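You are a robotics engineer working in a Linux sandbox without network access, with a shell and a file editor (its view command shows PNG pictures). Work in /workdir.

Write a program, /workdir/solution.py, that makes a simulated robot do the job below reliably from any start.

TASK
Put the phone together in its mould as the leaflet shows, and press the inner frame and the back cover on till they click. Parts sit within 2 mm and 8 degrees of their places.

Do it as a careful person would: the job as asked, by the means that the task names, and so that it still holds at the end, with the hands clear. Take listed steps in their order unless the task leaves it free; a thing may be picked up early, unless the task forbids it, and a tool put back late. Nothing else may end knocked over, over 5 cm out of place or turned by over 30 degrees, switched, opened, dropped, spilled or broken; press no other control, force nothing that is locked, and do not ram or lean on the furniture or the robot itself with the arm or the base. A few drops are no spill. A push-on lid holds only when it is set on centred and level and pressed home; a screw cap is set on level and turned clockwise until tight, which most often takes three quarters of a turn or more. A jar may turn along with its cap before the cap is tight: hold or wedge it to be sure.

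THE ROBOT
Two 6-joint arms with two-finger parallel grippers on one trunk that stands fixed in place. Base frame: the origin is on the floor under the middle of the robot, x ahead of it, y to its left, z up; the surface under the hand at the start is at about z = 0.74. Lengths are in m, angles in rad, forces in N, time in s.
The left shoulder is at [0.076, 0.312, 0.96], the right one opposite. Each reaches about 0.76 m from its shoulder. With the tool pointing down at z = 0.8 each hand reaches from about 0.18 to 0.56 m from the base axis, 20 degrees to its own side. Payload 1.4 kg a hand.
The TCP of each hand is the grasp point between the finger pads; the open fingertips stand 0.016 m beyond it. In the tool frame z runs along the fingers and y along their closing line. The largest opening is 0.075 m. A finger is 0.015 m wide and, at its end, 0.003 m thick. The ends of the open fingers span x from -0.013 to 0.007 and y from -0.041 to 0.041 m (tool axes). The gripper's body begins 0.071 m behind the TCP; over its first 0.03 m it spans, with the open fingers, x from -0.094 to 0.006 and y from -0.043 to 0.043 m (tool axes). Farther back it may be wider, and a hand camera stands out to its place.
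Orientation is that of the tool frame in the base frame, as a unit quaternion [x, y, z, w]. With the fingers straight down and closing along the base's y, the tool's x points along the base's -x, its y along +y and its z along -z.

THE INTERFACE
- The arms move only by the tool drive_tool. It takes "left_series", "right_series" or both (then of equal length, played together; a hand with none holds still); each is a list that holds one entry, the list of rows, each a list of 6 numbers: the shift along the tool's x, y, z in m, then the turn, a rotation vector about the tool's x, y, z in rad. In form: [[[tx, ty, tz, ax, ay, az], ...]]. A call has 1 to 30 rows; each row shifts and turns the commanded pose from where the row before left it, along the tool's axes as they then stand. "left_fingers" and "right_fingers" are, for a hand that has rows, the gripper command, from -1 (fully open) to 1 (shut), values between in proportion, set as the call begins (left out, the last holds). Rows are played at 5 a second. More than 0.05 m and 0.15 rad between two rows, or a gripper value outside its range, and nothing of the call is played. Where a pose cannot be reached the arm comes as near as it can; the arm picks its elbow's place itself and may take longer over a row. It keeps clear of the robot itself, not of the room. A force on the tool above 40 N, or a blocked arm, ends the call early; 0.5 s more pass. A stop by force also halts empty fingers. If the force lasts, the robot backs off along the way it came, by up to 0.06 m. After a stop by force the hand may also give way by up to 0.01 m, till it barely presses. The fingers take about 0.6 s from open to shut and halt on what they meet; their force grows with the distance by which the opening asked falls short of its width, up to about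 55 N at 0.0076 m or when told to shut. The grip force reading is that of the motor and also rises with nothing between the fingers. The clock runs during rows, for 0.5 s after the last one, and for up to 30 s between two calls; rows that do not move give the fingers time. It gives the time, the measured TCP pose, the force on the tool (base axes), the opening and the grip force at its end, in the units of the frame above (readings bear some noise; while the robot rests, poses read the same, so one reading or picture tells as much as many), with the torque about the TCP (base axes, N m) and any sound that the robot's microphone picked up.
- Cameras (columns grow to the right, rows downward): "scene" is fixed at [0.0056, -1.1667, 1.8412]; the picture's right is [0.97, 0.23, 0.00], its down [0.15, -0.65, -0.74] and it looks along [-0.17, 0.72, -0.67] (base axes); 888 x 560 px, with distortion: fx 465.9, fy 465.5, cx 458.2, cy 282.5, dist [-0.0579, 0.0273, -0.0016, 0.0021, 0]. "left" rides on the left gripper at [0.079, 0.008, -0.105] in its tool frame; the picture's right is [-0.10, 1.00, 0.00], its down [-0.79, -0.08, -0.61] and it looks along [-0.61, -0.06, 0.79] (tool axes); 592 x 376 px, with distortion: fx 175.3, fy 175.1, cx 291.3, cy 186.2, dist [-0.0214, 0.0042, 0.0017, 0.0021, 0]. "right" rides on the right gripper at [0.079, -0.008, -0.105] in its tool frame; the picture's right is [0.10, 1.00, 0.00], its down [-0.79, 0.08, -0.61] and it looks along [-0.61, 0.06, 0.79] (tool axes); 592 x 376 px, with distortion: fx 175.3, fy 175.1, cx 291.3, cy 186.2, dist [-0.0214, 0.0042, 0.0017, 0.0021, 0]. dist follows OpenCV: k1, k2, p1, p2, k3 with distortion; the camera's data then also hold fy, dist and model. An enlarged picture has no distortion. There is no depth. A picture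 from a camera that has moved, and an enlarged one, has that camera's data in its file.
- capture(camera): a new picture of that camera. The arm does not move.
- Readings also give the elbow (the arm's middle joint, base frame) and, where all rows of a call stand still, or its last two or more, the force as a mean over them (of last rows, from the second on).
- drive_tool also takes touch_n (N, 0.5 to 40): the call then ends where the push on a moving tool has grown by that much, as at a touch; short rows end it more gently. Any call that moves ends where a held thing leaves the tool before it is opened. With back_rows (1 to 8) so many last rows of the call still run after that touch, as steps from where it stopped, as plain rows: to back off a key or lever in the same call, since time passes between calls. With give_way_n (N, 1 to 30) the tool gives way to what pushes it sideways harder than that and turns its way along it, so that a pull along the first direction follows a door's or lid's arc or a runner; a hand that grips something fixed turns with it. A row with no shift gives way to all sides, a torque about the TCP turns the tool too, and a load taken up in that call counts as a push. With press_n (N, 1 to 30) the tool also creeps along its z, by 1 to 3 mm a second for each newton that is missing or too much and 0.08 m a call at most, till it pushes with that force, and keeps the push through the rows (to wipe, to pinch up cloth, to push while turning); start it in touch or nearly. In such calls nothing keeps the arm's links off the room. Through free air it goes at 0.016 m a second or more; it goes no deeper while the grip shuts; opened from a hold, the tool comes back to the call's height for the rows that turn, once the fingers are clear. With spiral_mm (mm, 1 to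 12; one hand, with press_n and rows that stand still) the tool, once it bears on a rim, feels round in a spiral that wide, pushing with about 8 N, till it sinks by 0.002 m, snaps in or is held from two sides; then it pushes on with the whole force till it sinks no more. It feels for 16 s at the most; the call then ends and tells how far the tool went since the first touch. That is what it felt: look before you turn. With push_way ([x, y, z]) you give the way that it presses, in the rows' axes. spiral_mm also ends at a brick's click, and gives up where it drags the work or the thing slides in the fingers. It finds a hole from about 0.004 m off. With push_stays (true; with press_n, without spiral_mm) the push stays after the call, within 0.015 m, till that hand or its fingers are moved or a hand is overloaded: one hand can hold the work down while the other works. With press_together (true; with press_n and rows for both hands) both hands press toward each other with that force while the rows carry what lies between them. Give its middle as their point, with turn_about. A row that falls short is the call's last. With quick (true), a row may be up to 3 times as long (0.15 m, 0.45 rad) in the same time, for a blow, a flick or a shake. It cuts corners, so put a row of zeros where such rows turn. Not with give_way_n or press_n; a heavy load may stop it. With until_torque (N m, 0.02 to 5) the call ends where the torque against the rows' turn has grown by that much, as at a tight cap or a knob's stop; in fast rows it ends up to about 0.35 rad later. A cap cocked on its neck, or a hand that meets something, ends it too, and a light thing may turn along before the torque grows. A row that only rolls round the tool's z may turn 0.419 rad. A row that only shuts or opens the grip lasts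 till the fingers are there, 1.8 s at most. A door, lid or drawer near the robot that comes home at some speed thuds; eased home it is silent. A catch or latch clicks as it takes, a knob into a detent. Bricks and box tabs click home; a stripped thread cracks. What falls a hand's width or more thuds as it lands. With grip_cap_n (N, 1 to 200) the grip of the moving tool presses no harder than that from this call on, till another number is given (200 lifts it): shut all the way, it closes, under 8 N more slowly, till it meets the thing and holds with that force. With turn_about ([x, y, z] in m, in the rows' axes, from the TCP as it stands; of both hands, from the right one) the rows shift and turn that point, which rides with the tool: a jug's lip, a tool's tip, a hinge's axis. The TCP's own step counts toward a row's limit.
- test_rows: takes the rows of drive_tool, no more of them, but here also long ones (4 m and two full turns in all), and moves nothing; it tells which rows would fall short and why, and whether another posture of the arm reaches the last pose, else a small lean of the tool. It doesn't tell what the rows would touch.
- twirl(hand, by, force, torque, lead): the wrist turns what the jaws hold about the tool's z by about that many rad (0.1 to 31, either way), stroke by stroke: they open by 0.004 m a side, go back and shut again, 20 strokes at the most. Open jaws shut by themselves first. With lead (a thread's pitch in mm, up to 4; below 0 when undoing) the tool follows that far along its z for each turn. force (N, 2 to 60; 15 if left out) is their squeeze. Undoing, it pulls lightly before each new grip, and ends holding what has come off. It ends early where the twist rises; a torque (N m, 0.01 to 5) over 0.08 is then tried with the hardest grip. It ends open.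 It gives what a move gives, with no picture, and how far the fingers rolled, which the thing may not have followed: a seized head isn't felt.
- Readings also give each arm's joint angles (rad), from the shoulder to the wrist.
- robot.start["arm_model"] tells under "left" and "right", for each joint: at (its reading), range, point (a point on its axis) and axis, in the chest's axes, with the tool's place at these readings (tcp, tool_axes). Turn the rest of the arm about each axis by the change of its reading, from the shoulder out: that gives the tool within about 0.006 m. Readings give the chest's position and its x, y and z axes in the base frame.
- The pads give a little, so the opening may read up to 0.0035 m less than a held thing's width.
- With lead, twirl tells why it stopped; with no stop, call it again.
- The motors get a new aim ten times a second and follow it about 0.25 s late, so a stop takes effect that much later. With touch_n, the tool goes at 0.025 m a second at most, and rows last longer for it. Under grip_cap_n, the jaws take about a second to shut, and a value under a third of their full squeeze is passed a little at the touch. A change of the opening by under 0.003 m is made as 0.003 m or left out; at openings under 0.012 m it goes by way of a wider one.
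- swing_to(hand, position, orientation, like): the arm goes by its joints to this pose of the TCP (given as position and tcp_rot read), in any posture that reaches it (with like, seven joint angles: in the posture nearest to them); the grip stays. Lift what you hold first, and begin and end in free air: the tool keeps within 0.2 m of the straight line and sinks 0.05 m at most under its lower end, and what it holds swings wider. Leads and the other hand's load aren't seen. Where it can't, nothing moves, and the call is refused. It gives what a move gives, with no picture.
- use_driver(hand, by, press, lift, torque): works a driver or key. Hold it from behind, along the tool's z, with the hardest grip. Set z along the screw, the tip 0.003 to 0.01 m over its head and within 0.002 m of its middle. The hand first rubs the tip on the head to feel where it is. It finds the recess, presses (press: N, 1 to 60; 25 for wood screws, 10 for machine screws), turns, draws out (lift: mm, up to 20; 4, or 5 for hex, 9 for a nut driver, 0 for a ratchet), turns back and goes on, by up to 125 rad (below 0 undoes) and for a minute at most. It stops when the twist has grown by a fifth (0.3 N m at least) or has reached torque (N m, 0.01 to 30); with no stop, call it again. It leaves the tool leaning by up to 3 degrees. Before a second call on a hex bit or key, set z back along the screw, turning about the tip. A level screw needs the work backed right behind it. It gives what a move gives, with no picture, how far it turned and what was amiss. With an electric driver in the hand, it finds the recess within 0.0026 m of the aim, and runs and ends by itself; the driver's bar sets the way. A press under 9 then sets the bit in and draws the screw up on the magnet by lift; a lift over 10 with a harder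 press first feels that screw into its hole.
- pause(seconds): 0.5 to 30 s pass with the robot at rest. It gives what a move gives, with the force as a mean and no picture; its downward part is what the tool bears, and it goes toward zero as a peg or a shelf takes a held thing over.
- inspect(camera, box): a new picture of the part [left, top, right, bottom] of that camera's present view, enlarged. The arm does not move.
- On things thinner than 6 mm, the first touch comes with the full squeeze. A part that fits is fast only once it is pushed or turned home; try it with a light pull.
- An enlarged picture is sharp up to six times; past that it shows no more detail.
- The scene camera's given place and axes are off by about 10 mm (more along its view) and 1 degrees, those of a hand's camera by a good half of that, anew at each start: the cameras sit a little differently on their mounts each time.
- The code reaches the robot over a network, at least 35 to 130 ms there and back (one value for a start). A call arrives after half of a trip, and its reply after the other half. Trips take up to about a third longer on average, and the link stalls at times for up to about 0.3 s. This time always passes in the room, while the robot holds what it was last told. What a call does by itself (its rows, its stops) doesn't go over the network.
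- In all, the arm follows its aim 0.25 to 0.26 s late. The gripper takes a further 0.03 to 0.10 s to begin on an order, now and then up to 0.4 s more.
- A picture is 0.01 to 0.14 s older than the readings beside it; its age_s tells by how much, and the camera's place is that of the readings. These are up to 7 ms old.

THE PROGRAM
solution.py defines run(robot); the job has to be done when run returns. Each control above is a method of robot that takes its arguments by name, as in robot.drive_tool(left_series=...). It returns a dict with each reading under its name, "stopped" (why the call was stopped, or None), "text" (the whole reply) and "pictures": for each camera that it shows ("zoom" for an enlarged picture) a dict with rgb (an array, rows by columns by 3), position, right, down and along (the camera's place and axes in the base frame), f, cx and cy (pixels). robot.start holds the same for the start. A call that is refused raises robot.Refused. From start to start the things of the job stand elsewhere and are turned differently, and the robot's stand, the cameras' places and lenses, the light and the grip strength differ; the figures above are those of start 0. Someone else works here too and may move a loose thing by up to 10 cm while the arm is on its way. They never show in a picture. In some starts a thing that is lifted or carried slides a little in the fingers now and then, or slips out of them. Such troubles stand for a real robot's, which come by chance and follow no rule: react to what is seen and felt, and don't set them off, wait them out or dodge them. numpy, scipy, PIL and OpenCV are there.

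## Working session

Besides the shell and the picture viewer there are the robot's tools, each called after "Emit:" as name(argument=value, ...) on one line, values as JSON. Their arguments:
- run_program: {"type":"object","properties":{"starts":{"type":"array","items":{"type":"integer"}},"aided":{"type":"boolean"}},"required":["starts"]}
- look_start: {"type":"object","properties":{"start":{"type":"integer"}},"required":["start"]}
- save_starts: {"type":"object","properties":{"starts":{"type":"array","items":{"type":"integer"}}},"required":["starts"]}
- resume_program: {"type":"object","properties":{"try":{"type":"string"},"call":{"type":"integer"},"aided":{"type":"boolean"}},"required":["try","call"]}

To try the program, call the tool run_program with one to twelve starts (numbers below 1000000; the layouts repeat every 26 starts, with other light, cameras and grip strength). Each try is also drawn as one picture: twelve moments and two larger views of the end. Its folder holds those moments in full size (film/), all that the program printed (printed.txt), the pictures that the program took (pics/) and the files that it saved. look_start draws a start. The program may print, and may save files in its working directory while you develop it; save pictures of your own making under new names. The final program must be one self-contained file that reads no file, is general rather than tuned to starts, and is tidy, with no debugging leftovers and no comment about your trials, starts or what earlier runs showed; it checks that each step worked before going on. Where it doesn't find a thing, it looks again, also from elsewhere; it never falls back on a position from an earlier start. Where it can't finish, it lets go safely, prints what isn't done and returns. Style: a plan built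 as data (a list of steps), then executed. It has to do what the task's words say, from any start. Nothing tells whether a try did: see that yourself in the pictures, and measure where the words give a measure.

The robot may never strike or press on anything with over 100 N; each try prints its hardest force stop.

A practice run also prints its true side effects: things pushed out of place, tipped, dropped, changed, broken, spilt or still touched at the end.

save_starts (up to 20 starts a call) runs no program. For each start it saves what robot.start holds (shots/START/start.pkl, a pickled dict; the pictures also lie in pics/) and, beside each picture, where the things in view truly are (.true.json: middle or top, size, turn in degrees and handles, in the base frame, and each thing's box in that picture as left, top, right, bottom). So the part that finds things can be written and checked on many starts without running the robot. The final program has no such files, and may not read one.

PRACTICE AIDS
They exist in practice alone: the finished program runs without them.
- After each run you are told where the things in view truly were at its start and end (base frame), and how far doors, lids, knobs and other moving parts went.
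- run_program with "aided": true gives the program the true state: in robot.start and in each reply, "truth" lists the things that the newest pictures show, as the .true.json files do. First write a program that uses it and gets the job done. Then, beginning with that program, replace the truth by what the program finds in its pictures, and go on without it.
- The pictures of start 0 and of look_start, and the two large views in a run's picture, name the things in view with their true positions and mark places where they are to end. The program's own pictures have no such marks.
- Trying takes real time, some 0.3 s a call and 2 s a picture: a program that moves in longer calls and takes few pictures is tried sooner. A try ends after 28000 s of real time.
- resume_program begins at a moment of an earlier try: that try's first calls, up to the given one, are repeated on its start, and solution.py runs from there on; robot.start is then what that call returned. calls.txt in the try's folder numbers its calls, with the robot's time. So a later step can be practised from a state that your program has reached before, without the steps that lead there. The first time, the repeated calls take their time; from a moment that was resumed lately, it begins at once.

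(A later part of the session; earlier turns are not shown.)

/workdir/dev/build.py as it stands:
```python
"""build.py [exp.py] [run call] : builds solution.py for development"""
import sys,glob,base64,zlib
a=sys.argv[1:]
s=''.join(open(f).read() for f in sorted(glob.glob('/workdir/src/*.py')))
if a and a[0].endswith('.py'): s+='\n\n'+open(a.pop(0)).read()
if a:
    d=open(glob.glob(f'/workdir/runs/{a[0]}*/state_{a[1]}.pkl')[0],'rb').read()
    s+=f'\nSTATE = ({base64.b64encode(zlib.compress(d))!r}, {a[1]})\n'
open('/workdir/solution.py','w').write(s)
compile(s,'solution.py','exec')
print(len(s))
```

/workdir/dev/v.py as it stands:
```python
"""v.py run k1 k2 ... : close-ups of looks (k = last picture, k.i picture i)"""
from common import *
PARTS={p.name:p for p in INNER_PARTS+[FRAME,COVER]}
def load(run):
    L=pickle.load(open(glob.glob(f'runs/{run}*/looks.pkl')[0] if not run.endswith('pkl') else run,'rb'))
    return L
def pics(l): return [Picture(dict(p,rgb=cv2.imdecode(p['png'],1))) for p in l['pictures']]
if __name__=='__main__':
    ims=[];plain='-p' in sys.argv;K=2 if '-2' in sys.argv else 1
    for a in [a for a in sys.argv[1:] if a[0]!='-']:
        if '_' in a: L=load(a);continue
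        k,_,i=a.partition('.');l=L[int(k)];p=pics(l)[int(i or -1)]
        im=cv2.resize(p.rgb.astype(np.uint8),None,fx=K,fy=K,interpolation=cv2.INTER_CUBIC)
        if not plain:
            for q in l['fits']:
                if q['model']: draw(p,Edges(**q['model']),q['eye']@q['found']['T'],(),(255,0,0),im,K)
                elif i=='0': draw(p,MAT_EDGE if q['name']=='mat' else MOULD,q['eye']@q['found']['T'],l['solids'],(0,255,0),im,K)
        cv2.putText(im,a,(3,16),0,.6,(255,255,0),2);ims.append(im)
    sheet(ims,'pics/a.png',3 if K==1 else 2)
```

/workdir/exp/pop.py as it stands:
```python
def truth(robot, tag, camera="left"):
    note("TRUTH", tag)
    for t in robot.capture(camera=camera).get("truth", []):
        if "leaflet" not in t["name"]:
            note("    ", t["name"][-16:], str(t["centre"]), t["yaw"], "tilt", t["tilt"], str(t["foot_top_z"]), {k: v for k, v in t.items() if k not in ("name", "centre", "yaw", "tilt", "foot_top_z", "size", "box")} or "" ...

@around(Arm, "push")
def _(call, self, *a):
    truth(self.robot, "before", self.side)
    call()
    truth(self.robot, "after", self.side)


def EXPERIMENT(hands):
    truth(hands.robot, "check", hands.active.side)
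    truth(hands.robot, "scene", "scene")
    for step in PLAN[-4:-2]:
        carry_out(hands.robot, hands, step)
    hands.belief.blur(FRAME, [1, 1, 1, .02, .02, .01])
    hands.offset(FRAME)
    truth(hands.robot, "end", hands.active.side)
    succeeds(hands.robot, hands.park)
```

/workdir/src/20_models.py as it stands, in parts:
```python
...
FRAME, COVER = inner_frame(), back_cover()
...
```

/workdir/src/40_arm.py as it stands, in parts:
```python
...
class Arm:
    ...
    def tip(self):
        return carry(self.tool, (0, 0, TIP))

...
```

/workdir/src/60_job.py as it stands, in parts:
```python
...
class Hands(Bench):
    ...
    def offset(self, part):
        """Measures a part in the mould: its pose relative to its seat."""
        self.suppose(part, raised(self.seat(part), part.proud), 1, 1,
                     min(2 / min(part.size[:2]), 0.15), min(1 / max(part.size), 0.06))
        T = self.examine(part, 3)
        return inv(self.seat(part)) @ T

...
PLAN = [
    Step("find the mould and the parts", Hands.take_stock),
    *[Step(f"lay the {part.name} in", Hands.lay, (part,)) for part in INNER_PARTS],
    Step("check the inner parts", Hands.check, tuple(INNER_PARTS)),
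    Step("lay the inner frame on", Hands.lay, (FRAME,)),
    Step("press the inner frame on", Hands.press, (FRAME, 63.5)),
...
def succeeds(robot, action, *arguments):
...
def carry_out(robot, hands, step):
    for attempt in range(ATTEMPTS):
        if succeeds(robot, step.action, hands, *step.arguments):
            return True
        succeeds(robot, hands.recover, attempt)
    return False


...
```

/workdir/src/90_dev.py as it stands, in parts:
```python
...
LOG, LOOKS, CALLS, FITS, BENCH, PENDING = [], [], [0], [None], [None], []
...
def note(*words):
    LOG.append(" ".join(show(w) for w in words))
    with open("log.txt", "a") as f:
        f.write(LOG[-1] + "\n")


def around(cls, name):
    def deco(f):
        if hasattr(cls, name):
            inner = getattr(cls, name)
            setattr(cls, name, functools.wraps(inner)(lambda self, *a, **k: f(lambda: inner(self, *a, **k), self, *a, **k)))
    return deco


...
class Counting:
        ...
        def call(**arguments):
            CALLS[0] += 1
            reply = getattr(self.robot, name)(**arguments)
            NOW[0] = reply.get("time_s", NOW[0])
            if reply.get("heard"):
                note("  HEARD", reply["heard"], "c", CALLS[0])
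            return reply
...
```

```bash
cd /workdir; cut -c1-200 runs/040_start119/log.txt | grep -v "^  File\|^  L\|held"
```

```text
TRUTH check
     reen logic board [0.482, -0.01, 0.757] -90.00 tilt 0 [0.755, 0.759] 
     w charging board [0.509, 0.094, 0.758] -90.00 tilt 0 [0.755, 0.76] 
     arge rear camera [0.514, -0.028, 0.758] -90.00 tilt 0 [0.755, 0.761] 
     mall rear camera [0.515, -0.01, 0.758] -90.00 tilt 0 [0.755, 0.761] 
     ny selfie camera [0.49, -0.033, 0.758] -90.00 tilt 0 [0.755, 0.76] 
     earpiece [0.473, -0.033, 0.757] -89.00 tilt 0 [0.755, 0.759] 
     loudspeaker [0.471, 0.094, 0.758] -90.00 tilt 0 [0.755, 0.76] 
     vibration motor [0.488, 0.094, 0.757] -102.00 tilt 0 [0.755, 0.759] 
     slim battery [0.493, 0.043, 0.758] -90.00 tilt 0 [0.755, 0.76] 
     blue inner frame [0.598, 0.183, 0.752] -90.00 tilt 0 [0.75, 0.754] 
     range back cover [0.598, -0.113, 0.752] -90.00 tilt 0 [0.75, 0.753] 
     ed phone chassis [0.493, 0.035, 0.755] -90.00 tilt 0 [0.753, 0.758] 
     nium phone mould [0.494, 0.035, 0.753] -90.00 tilt 0 [0.743, 0.763] 
     blue parts mat [0.513, 0.035, 0.745] -90.00 tilt 0 [0.74, 0.75] 
TRUTH scene
     reen logic board [0.482, -0.01, 0.757] -90.00 tilt 0 [0.755, 0.759] 
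     w charging board [0.509, 0.094, 0.758] -90.00 tilt 0 [0.755, 0.76] 
     arge rear camera [0.514, -0.028, 0.758] -90.00 tilt 0 [0.755, 0.761] 
     mall rear camera [0.515, -0.01, 0.758] -90.00 tilt 0 [0.755, 0.761] 
     ny selfie camera [0.49, -0.033, 0.758] -90.00 tilt 0 [0.755, 0.76] 
     earpiece [0.473, -0.033, 0.757] -89.00 tilt 0 [0.755, 0.759] 
     loudspeaker [0.471, 0.094, 0.758] -90.00 tilt 0 [0.755, 0.76] 
     vibration motor [0.488, 0.094, 0.757] -102.00 tilt 0 [0.755, 0.759] 
     slim battery [0.493, 0.043, 0.758] -90.00 tilt 0 [0.755, 0.76] 
     blue inner frame [0.598, 0.183, 0.752] -90.00 tilt 0 [0.75, 0.754] 
     range back cover [0.598, -0.113, 0.752] -90.00 tilt 0 [0.75, 0.753] 
     ed phone chassis [0.493, 0.035, 0.755] -90.00 tilt 0 [0.753, 0.758] 
     nium phone mould [0.494, 0.035, 0.753] -90.00 tilt 0 [0.743, 0.763] 
     blue parts mat [0.513, 0.035, 0.745] -90.00 tilt 0 [0.74, 0.75] 
STATE inner frame 593
PICK inner frame left spot [-45.00 0.00 0.50 0.00 0.00 180.00] roll/pitch [-2. -0.] elbows (0.57 1.35) cost 15.27 cpu 7.41 c 593
  AIM left c 598
  HOPS 7 first [-0.3 -3.3 -7.4] rms [1.1 2.5 3.3] bias [-0.  -0.  -0.4  0.2 -0.1 -0.1]
  CLOSED at [0.43 0.31 0.01 -0.15 -0.10 0.07] opening 67.10 of 68 kick [0.2 2.2 2.8]
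  IN HAND [0.64 -0.10 2.36 -0.14 -0.66 0.54]
  AIM left c 621
  HOPS 2 first [-0.8 -0.5 -0.8] rms [0.4 0.5 0.2] bias [-0.  -0.1  0.1 -0.1 -0.2 -0. ]
  RELEASE inner frame [0.71 0.07 4.05 -0.09 0.06 -0.16] spare 8 c 628
     kick [ 0.8 -0.2  0. ]
  OFFSET inner frame [-0.03 -0.34 1.70 -0.13 0.34 0.04] sd z 0.19 c 635
STATE press inner frame 635
  AIM left c 639
  HOPS 4 first [-0.7  0.2  0.5] rms [0.6 0.9 0.9] bias [-0.   0.   0.2 -0.3 -0.1 -0. ]
TRUTH before
     reen logic board [0.482, -0.01, 0.757] -90.00 tilt 0 [0.755, 0.759] 
     w charging board [0.509, 0.094, 0.758] -90.00 tilt 0 [0.755, 0.76] 
     arge rear camera [0.514, -0.028, 0.758] -90.00 tilt 0 [0.755, 0.761] 
     mall rear camera [0.515, -0.01, 0.758] -90.00 tilt 0 [0.755, 0.761] 
     earpiece [0.473, -0.033, 0.757] -89.00 tilt 0 [0.755, 0.759] 
     loudspeaker [0.471, 0.094, 0.758] -90.00 tilt 3 [0.755, 0.761] 
     slim battery [0.493, 0.043, 0.758] -90.00 tilt 0 [0.755, 0.76] 
     blue inner frame [0.493, 0.035, 0.761] -90.00 tilt 1 [0.758, 0.764] 
     range back cover [0.598, -0.113, 0.752] -90.00 tilt 0 [0.75, 0.753] 
     ed phone chassis [0.493, 0.035, 0.755] -90.00 tilt 0 [0.753, 0.758] 
     nium phone mould [0.494, 0.035, 0.753] -90.00 tilt 0 [0.743, 0.763] 
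     blue parts mat [0.513, 0.035, 0.745] -90.00 tilt 0 [0.74, 0.75] 
  AIM left c 653
TROUBLE the left arm was stopped: stopped in row 4 (left hand): the arm was blocked (hand on something outside); the commanded pose is now the measured one c 654
STATE press inner frame 656
  AIM left c 660
  HOPS 5 first [-0.7 -1.1 -3. ] rms [0.7 1.  2.1] bias [-0.  -0.1 -0.  -0.2 -0.1 -0. ]
TRUTH before
     reen logic board [0.482, -0.011, 0.757] -90.00 tilt 0 [0.755, 0.759] 
     w charging board [0.509, 0.094, 0.758] -89.00 tilt 0 [0.755, 0.76] 
     arge rear camera [0.515, -0.029, 0.758] -90.00 tilt 0 [0.755, 0.761] 
     mall rear camera [0.515, -0.01, 0.758] -89.00 tilt 0 [0.755, 0.761] 
     earpiece [0.473, -0.033, 0.757] -89.00 tilt 0 [0.755, 0.759] 
     loudspeaker [0.471, 0.093, 0.758] -89.00 tilt 0 [0.755, 0.76] 
     slim battery [0.493, 0.043, 0.758] -89.00 tilt 0 [0.755, 0.76] 
     blue inner frame [0.493, 0.035, 0.761] -90.00 tilt 0 [0.759, 0.762] 
     range back cover [0.598, -0.113, 0.752] -90.00 tilt 0 [0.75, 0.753] 
     ed phone chassis [0.493, 0.035, 0.755] -90.00 tilt 0 [0.753, 0.758] 
     nium phone mould [0.493, 0.035, 0.753] -90.00 tilt 0 [0.743, 0.763] 
     blue parts mat [0.513, 0.035, 0.745] -90.00 tilt 0 [0.74, 0.75] 
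  HEARD snap c 673
  PUSH clicks 1 calls 3 tip [ -3.4 -20.6   9. ]
TRUTH after
     reen logic board [0.482, -0.011, 0.757] -90.00 tilt 0 [0.755, 0.759] 
     w charging board [0.509, 0.094, 0.758] -89.00 tilt 0 [0.755, 0.76] 
     arge rear camera [0.515, -0.029, 0.758] -90.00 tilt 0 [0.755, 0.761] 
     mall rear camera [0.515, -0.01, 0.758] -89.00 tilt 0 [0.755, 0.761] 
     earpiece [0.473, -0.033, 0.757] -89.00 tilt 0 [0.755, 0.759] 
     loudspeaker [0.471, 0.093, 0.758] -89.00 tilt 0 [0.755, 0.76] 
     slim battery [0.493, 0.043, 0.758] -89.00 tilt 0 [0.755, 0.76] 
     blue inner frame [0.493, 0.035, 0.759] -90.00 tilt 0 [0.758, 0.761] 
     range back cover [0.598, -0.113, 0.752] -90.00 tilt 0 [0.75, 0.753] 
     ed phone chassis [0.493, 0.035, 0.755] -90.00 tilt 0 [0.753, 0.758] 
     nium phone mould [0.493, 0.035, 0.753] -90.00 tilt 0 [0.743, 0.763] 
     blue parts mat [0.513, 0.035, 0.745] -90.00 tilt 0 [0.74, 0.75] 
  OFFSET inner frame [0.38 -0.06 0.55 0.30 -0.14 0.04] sd z 0.24 c 683
TRUTH end
     reen logic board [0.482, -0.011, 0.757] -90.00 tilt 0 [0.755, 0.759] 
     w charging board [0.509, 0.094, 0.758] -89.00 tilt 0 [0.755, 0.76] 
     arge rear camera [0.515, -0.029, 0.758] -90.00 tilt 0 [0.755, 0.761] 
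     mall rear camera [0.515, -0.01, 0.758] -89.00 tilt 0 [0.755, 0.761] 
     earpiece [0.473, -0.033, 0.757] -89.00 tilt 0 [0.755, 0.759] 
     loudspeaker [0.471, 0.093, 0.758] -89.00 tilt 0 [0.755, 0.76] 
     slim battery [0.493, 0.043, 0.758] -89.00 tilt 0 [0.755, 0.76] 
     blue inner frame [0.493, 0.035, 0.759] -90.00 tilt 0 [0.758, 0.761] 
     range back cover [0.598, -0.113, 0.752] -90.00 tilt 0 [0.75, 0.753] 
     blue parts mat [0.513, 0.035, 0.745] -90.00 tilt 0 [0.74, 0.75] 
     ed phone chassis [0.493, 0.035, 0.755] -90.00 tilt 0 [0.753, 0.758] 
     nium phone mould [0.493, 0.035, 0.753] -90.00 tilt 0 [0.743, 0.763] 
  AIM left c 685
END calls 687 cpu 16.54
```

```bash
cd /workdir && grep -n "  L\|STATE\|RELEASE\|TROUBLE" runs/040_start119/log.txt | cut -c1-170; python3 dev/v.py 040_start119 9 10 11 12 13 14 -p
```

```text
31:STATE inner frame 593
33:  L0l t1033 c597 tip [-187.7   84.4   20.9] d [3.5 0.2 1.8] all 0.67/183 mat 0.81/126 !mou 0.03/1 rul 1.00/17 inn 0.86/230 [-147.54 84.26 -3.20 0.00 0.00 -0.17] 
35:  L1l t1039 c602 tip [-192.2   82.2   -7. ] d [0.6 1.1 0.3] !all 0.41/92 !all 0.44/98 all 0.48/111 mat 0.85/106 !inn 0.07/17 [-149.01 84.35 -3.45 -0.16 -0.48 0.08] inn
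36:  L2l t1054 c609 tip [-190.3   80.9   -3.2] d [0.6 0.5 0.8] !all 0.43/137 !all 0.46/136 all 0.49/138 !mat 0.46/89 rul 1.00/12 inn 0.81/189 [-145.61 81.92 -3.20 0.00 0.
37:  L3l t1058 c612 tip [-191.    80.1   -3.9] d [-0.8  0.4  0.3] all 0.68/163 !mat 0.47/90 inn 0.79/182 [-145.58 81.90 -3.20 0.00 0.00 1.86] 
40:  L4l t1061 c616 tip [-190.9   82.    -1.2] d [-0.2 -0.3 -0.1] all 0.89/124 mat 1.00/132 inn 0.85/186 [-145.28 83.04 -2.35 0.36 -0.65 1.42] 
43:  L5l t1067 c620 tip [-49.4 -21.6  17.7] d [-3.7  0.3 -1.8] mou 0.99/101 !mat 0.69/59 
46:  L6l t1072 c625 tip [-46.3 -19.6  13.8] d [0.3 0.7 0.4] mou 0.99/100 mat 1.00/82 
48:  L7l t1076 c628 tip [-45.1 -19.5   9.8] d [ 0.3 -0.2 -0.2] mou 0.99/132 mat 1.00/76 
51:  RELEASE inner frame [0.71 0.07 4.05 -0.09 0.06 -0.16] spare 8 c 628
53:  L8l t1079 c632 tip [-44.8 -19.3  19.6] d [-0.8  0.1 -0.1] mou 0.93/171 mat 1.00/80 inn 1.00/115 [-0.03 -19.94 5.96 -0.11 0.17 0.33] 
54:  L9l t1083 c635 tip [-42.5  50.9  26. ] d [ 2.1 -0.9  0.7] mou 0.93/169 mat 1.00/53 inn 0.95/90 [0.01 -19.92 5.70 -0.13 0.34 0.34] 
56:STATE press inner frame 635
57:  L10l t1087 c638 tip [ -8.7 -20.1  16.8] d [-1.3  1.1 -0.8] mou 0.96/224 mat 1.00/112 
59:  L11l t1092 c642 tip [ -5.  -19.8  15.5] d [ 0.8 -0.5 -0.1] mou 0.96/218 mat 1.00/112 
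60:  L12l t1101 c646 tip [ -5.6 -20.1  10.5] d [-0.1 -0.1 -0. ] mou 0.96/218 mat 1.00/109 
76:TROUBLE the left arm was stopped: stopped in row 4 (left hand): the arm was blocked (hand on something outside); the commanded pose is now the measured one c 654
77:STATE press inner frame 656
78:  L13l t1117 c659 tip [ -5.9 -17.6  24. ] d [-1.1  0.6  0.1] mou 0.96/226 mat 1.00/114 
80:  L14l t1122 c663 tip [ -5.8 -20.4  12. ] d [-0.   0.5 -0.2] mou 0.96/221 mat 1.00/110 
81:  L15l t1131 c667 tip [ -4.  -20.4  11.3] d [ 0.8 -1.3 -0.2] mou 0.96/215 mat 1.00/110 
82:  L16l t1134 c669 tip [ -4.6 -19.8   9.7] d [0.2 0.6 0.1] mou 0.96/216 mat 1.00/109 
112:  L17l t1146 c680 tip [ -6.3 -21.8  18.6] d [-1.8  0.6 -0.4] mou 0.96/237 mat 1.00/106 inn 0.99/138 [0.20 -20.06 4.79 0.35 -0.23 0.30] 
113:  L18l t1150 c683 tip [-40.6  35.5  14. ] d [ 2.3 -1.4 -0.1] mou 0.95/163 mat 1.00/60 inn 1.00/91 [0.15 -20.07 4.55 0.30 -0.14 0.31] MOULD MOVED 0.5
```

View /workdir/pics/a.png

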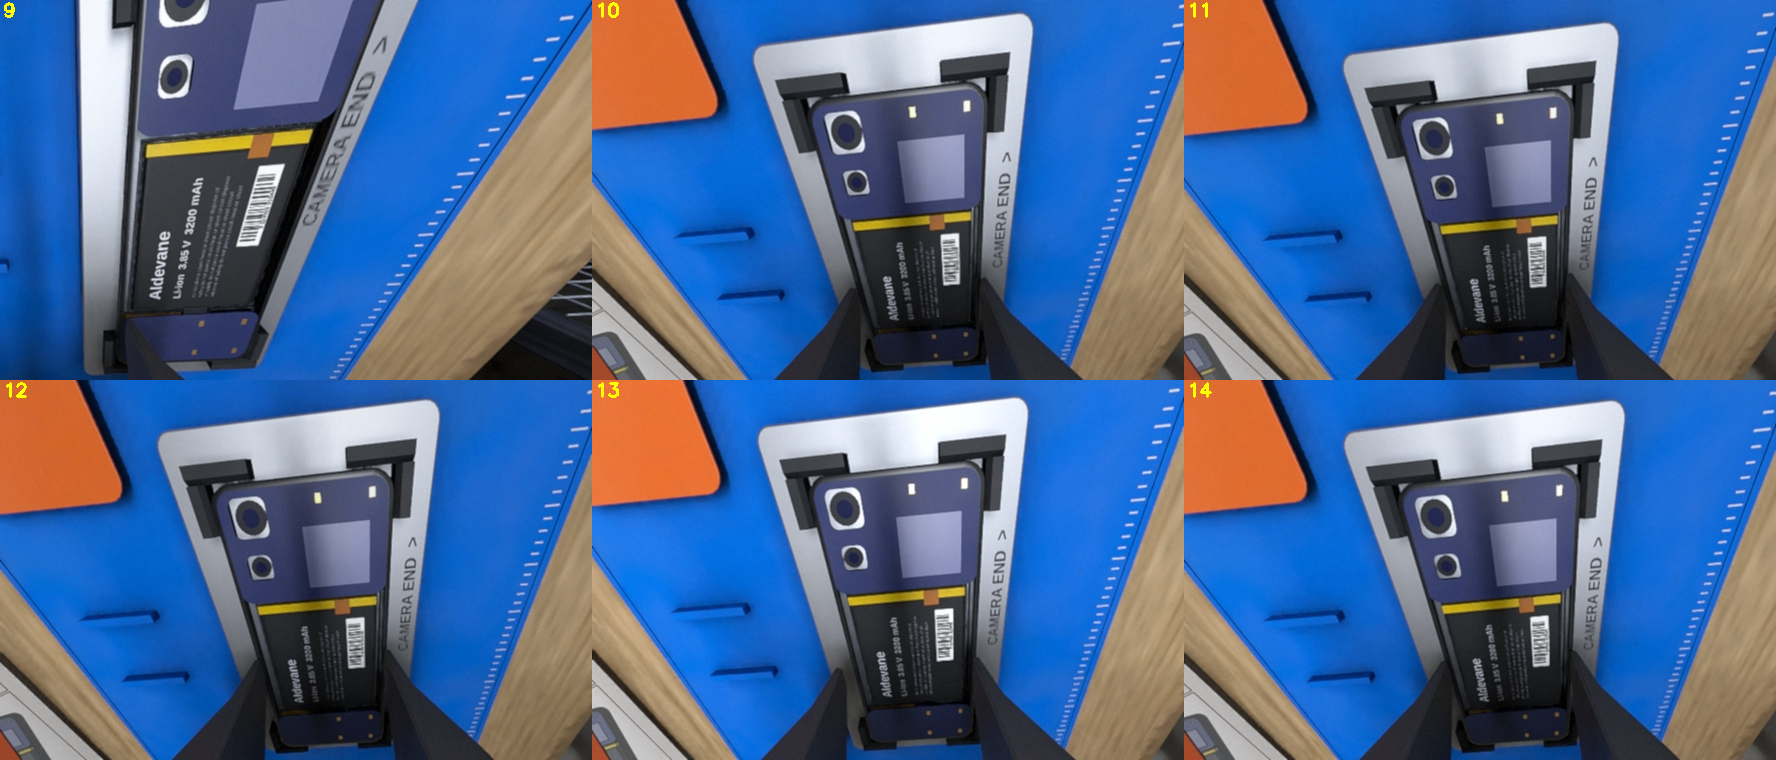

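```bash
cd /workdir && cat > exp/truth.py <<'E'
LAST = {}


def truth(robot, tag, camera="left"):
    out = []
    for t in robot.capture(camera=camera).get("truth", []):
        if "leaflet" not in t["name"]:
            key = (t["tilt"], str(t["foot_top_z"]))
            if LAST.get(t["name"], key) != key:
                out.append(f'{t["name"][-11:]} {t["centre"]} {t["yaw"]} tilt {t["tilt"]} {t["foot_top_z"]};')
            LAST[t["name"]] = key
    note("TRUTH", tag, "c", CALLS[0], *out)
E
cat exp/truth.py > exp/pop.py; cat >> exp/pop.py <<'E'

TRACE = [False]


@around(Arm, "play")
def _(call, self, *a, **k):
    try:
        call()
    finally:
        if TRACE[0]:
            truth(self.robot, str(self.tip.round(1)), self.side)


@around(Hands, "place")
def _(call, self, *a):
    TRACE[0] = True
    call()


def EXPERIMENT(hands):
    truth(hands.robot, "check", hands.active.side)
    truth(hands.robot, "scene", "scene")
    for step in PLAN[-4:-2]:
        carry_out(hands.robot, hands, step)
    hands.offset(FRAME)
    TRACE[0] = False
    succeeds(hands.robot, hands.park)
E
python3 dev/build.py exp/pop.py 029_start119 591
```

```text
207058
```

Emit:
resume_program(try="029_start119", call=591, aided=true)

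```text
start 119: the program ran to its end; ended at 1171 s after 115 calls; force stops 0; side effects: none; picture: runs/041_start119/film.png
truly, at the start (base frame, m): green logic board middle [0.438, -0.115, 0.752], turned -87.0 degrees; yellow charging board middle [0.438, 0.175, 0.752], turned -94.0 degrees; large rear camera middle [0.498, -0.105, 0.753], turned -84.0 degrees; small rear camera middle [0.498, -0.165, 0.753], turned -92.0 degrees; earpiece middle [0.413, -0.17, 0.752], turned -94.0 degrees; loudspeaker middle [0.438, 0.235, 0.752], turned -84.0 degrees; slim battery middle [0.601, 0.035, 0.752], turned -87.0 degrees; dark blue inner frame middle [0.598, 0.183, 0.752], turned -90.0 degrees; orange back cover middle [0.598, -0.113, 0.752], turned -90.0 degrees; stripped phone chassis middle [0.493, 0.035, 0.755], turned -90.0 degrees; aluminium phone mould middle [0.493, 0.035, 0.753], turned -90.0 degrees; blue parts mat middle [0.513, 0.035, 0.745], turned -90.0 degrees
truly, at the end (base frame, m): yellow charging board middle [0.509, 0.094, 0.758], turned -90.0 degrees; large rear camera middle [0.514, -0.028, 0.758], turned -90.0 degrees; small rear camera middle [0.515, -0.01, 0.758], turned -89.0 degrees; loudspeaker middle [0.471, 0.094, 0.758], turned -89.0 degrees; slim battery middle [0.493, 0.043, 0.758], turned -90.0 degrees; dark blue inner frame middle [0.494, 0.035, 0.761], turned -90.0 degrees; orange back cover middle [0.598, -0.113, 0.752], turned -90.0 degrees
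```

```bash
cd /workdir; cut -c1-250 runs/041_start119/log.txt | grep -v "^  File\|^  L\|held\|AIM"
```

```text
TRUTH check c 592
TRUTH scene c 593
STATE inner frame 593
PICK inner frame left spot [-45.00 0.00 0.50 0.00 0.00 180.00] roll/pitch [-2. -0.] elbows (0.57 1.35) cost 15.27 cpu 7.31 c 593
  HOPS 18 first [-0.6 -4.7 -8.5] rms [1.  2.2 3.2] bias [-0.   0.1 -0.8  0.5 -0.2 -0.2]
  CLOSED at [1.59 -0.11 -0.06 -0.08 -0.10 0.51] opening 67.10 of 68 kick [-0.1  2.   4.3]
  IN HAND [2.31 -0.20 -2.38 0.12 -0.98 -0.50]
TRUTH [-191.    82.6   19.4] c 629 inner frame [0.599, 0.18, 0.777] -86.0 tilt 1 [0.774, 0.78];
TRUTH [-45.2 -17.7  20.3] c 631 inner frame [0.496, 0.037, 0.777] -89.0 tilt 0 [0.775, 0.779];
TRUTH [-46.9 -19.4  17.5] c 635 inner frame [0.494, 0.037, 0.776] -90.0 tilt 0 [0.774, 0.778];
TRUTH [-49.7 -20.9  12. ] c 638 inner frame [0.492, 0.038, 0.771] -90.0 tilt 0 [0.768, 0.773];
TRUTH [-46.2 -19.6   8.5] c 642 inner frame [0.494, 0.037, 0.767] -90.0 tilt 0 [0.765, 0.769];
TRUTH [-46.3 -20.6   8.7] c 644 inner frame [0.493, 0.037, 0.767] -90.0 tilt 1 [0.764, 0.769];
TRUTH [-46.1 -19.6   7.5] c 646 inner frame [0.494, 0.037, 0.766] -89.0 tilt 0 [0.764, 0.768];
TRUTH [-46.8 -18.3   9.5] c 648 inner frame [0.495, 0.037, 0.768] -90.0 tilt 0 [0.766, 0.77];
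TRUTH [-46.2 -18.1   8.4] c 650 inner frame [0.495, 0.036, 0.766] -90.0 tilt 0 [0.764, 0.768];
TRUTH [-46.8 -19.8  10. ] c 652 inner frame [0.493, 0.036, 0.768] -90.0 tilt 0 [0.766, 0.77];
  HOPS 7 first [-2.8 -1.2 -1. ] rms [0.6 0.9 0.8] bias [-0.  -0.2  0.1 -0.3 -0.2 -0.1]
  RELEASE inner frame [0.22 -0.81 8.90 0.01 0.15 -0.04] spare 2 c 654
TRUTH [-46.5 -20.1  10.1] c 656 inner frame [0.494, 0.035, 0.761] -90.0 tilt 0 [0.759, 0.763];
     kick [0.2 0.  0.2]
TRUTH [-46.7 -19.7  19.1] c 658
TRUTH [-45.5 -20.7  19.1] c 660
TRUTH [-12.8  38.3  18.9] c 664
  OFFSET inner frame [0.51 -0.33 1.69 -0.40 0.42 -0.15] sd z 0.21 c 666
STATE press inner frame 666
TRUTH [-14.8  39.5  22.2] c 668
TRUTH [ -4.1 -17.9  19.8] c 670
TRUTH [ -4.  -17.   19.5] c 672
TRUTH [ -5.4 -19.7  18.4] c 675
TRUTH [ -5.5 -20.   14.9] c 678
TRUTH [ -3.8 -20.7  10.1] c 681
TRUTH [ -4.8 -19.3   9.8] c 683 loudspeaker [0.471, 0.094, 0.758] -90.0 tilt 4 [0.755, 0.761];
  HOPS 3 first [-1.  -0.6 -0.2] rms [0.6 0.9 1.2] bias [-0.   0.1 -0.4  0.3 -0.  -0.1]
TRUTH [ -5.7 -19.2   9.9] c 686 loudspeaker [0.471, 0.094, 0.758] -90.0 tilt 0 [0.755, 0.76];
TRUTH [ -7.6 -20.6   5.8] c 688 loudspeaker [0.471, 0.094, 0.758] -90.0 tilt 5 [0.755, 0.761]; inner frame [0.493, 0.035, 0.761] -90.0 tilt 0 [0.758, 0.763];
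TRUTH [ -7.5 -23.2   3. ] c 690 one chassis [0.493, 0.035, 0.755] -90.0 tilt 0 [0.753, 0.757];
  HEARD snap c 691
TRUTH [ -9.  -24.7   0.2] c 692 loudspeaker [0.471, 0.094, 0.757] -90.0 tilt 5 [0.754, 0.761]; inner frame [0.493, 0.035, 0.76] -90.0 tilt 0 [0.757, 0.762];
  HEARD pop c 693
TRUTH [ -4.1 -19.4  10.9] c 694 loudspeaker [0.471, 0.094, 0.758] -89.0 tilt 0 [0.755, 0.76]; inner frame [0.494, 0.035, 0.761] -90.0 tilt 0 [0.759, 0.763]; one chassis [0.493, 0.035, 0.755] -90.0 tilt 0 [0.753, 0.758];
  PUSH clicks 1 calls 8 tip [ -4.1 -19.4  10.9]
TRUTH [ -5.4 -18.5  19. ] c 696
TRUTH [ -4.  -17.6  22.9] c 698
TRUTH [-39.   44.3  25.7] c 702
  OFFSET inner frame [0.31 -0.22 1.76 -0.21 0.34 -0.03] sd z 0.19 c 704
END calls 706 cpu 15.81
```

```bash
cd /workdir && for f in runs/02[79]*/log.txt; do echo $f $(grep -E "OFFSET loud" $f | tail -1 | cut -c21-60) "|" $(grep -E "RELEASE inner" $f | tail -1| cut -c22-60) "|" $(grep -E "OFFSET inner" $f | tail -1| cut -c21-60); done; python3 - <<'E'
import cv2,glob
print(glob.glob('/workdir/pics/*')[:40])
E
```

```text
runs/027_start5/log.txt [1.07 0.04 -1.30 -0.80 -1.09 0.01] sd z | [0.42 0.05 3.99 -0.01 0.08 0.01] spare | [-0.22 -0.47 1.45 -0.23 -0.04 -0.05] sd
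runs/029_start104/log.txt [0.12 -0.44 0.24 -0.48 0.65 0.17] sd z | [-0.53 0.33 4.26 0.03 0.05 0.14] spare | [0.28 -0.27 1.62 -0.43 0.38 -0.06] sd z
runs/029_start107/log.txt [-0.08 0.20 0.36 -0.22 0.24 -0.44] sd z | [0.15 -0.34 5.33 0.08 0.12 0.12] spare | [-0.42 0.14 1.28 -0.19 -0.27 -0.00] sd
runs/029_start108/log.txt [0.09 0.27 0.39 -0.50 0.01 -0.50] sd z | [0.36 -0.26 4.68 -0.10 0.16 -0.12] spa | [-0.05 -0.22 1.31 -0.05 -0.19 -0.09] sd
runs/029_start113/log.txt [0.05 -0.03 0.36 -0.54 0.36 -0.21] sd z | [0.53 -0.62 7.76 -0.11 0.03 0.01] spar | [0.60 -0.39 2.26 -0.14 -0.01 -0.05] sd
runs/029_start116/log.txt [-0.18 0.11 0.45 0.62 0.35 -0.25] sd z | [0.37 -0.58 4.55 -0.16 0.30 -0.05] spa | [-0.42 0.17 1.32 -0.06 -0.17 0.01] sd z
runs/029_start119/log.txt [0.07 -0.39 0.54 0.60 0.32 0.41] sd z 0 | [-0.42 -0.31 4.37 -0.15 0.21 -0.04] sp | [0.58 -0.39 1.70 -0.34 0.35 -0.07] sd z
runs/029_start122/log.txt [-0.01 0.07 0.37 -0.54 0.30 -0.16] sd z | [0.32 0.63 5.56 -0.04 0.06 -0.16] spar | [0.33 -0.46 1.35 -0.10 0.09 0.02] sd z
runs/029_start124/log.txt [0.60 -0.16 0.28 0.55 0.25 0.21] sd z 0 | [-0.03 -0.44 3.74 -0.03 0.07 -0.03] sp | [-0.06 -0.35 0.89 -0.49 0.20 0.04] sd z
['/workdir/pics/parts_c.png', '/workdir/pics/a.png', '/workdir/pics/stair.png', '/workdir/pics/parts_b.png', '/workdir/pics/fing.png', '/workdir/pics/parts_a.png']
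```

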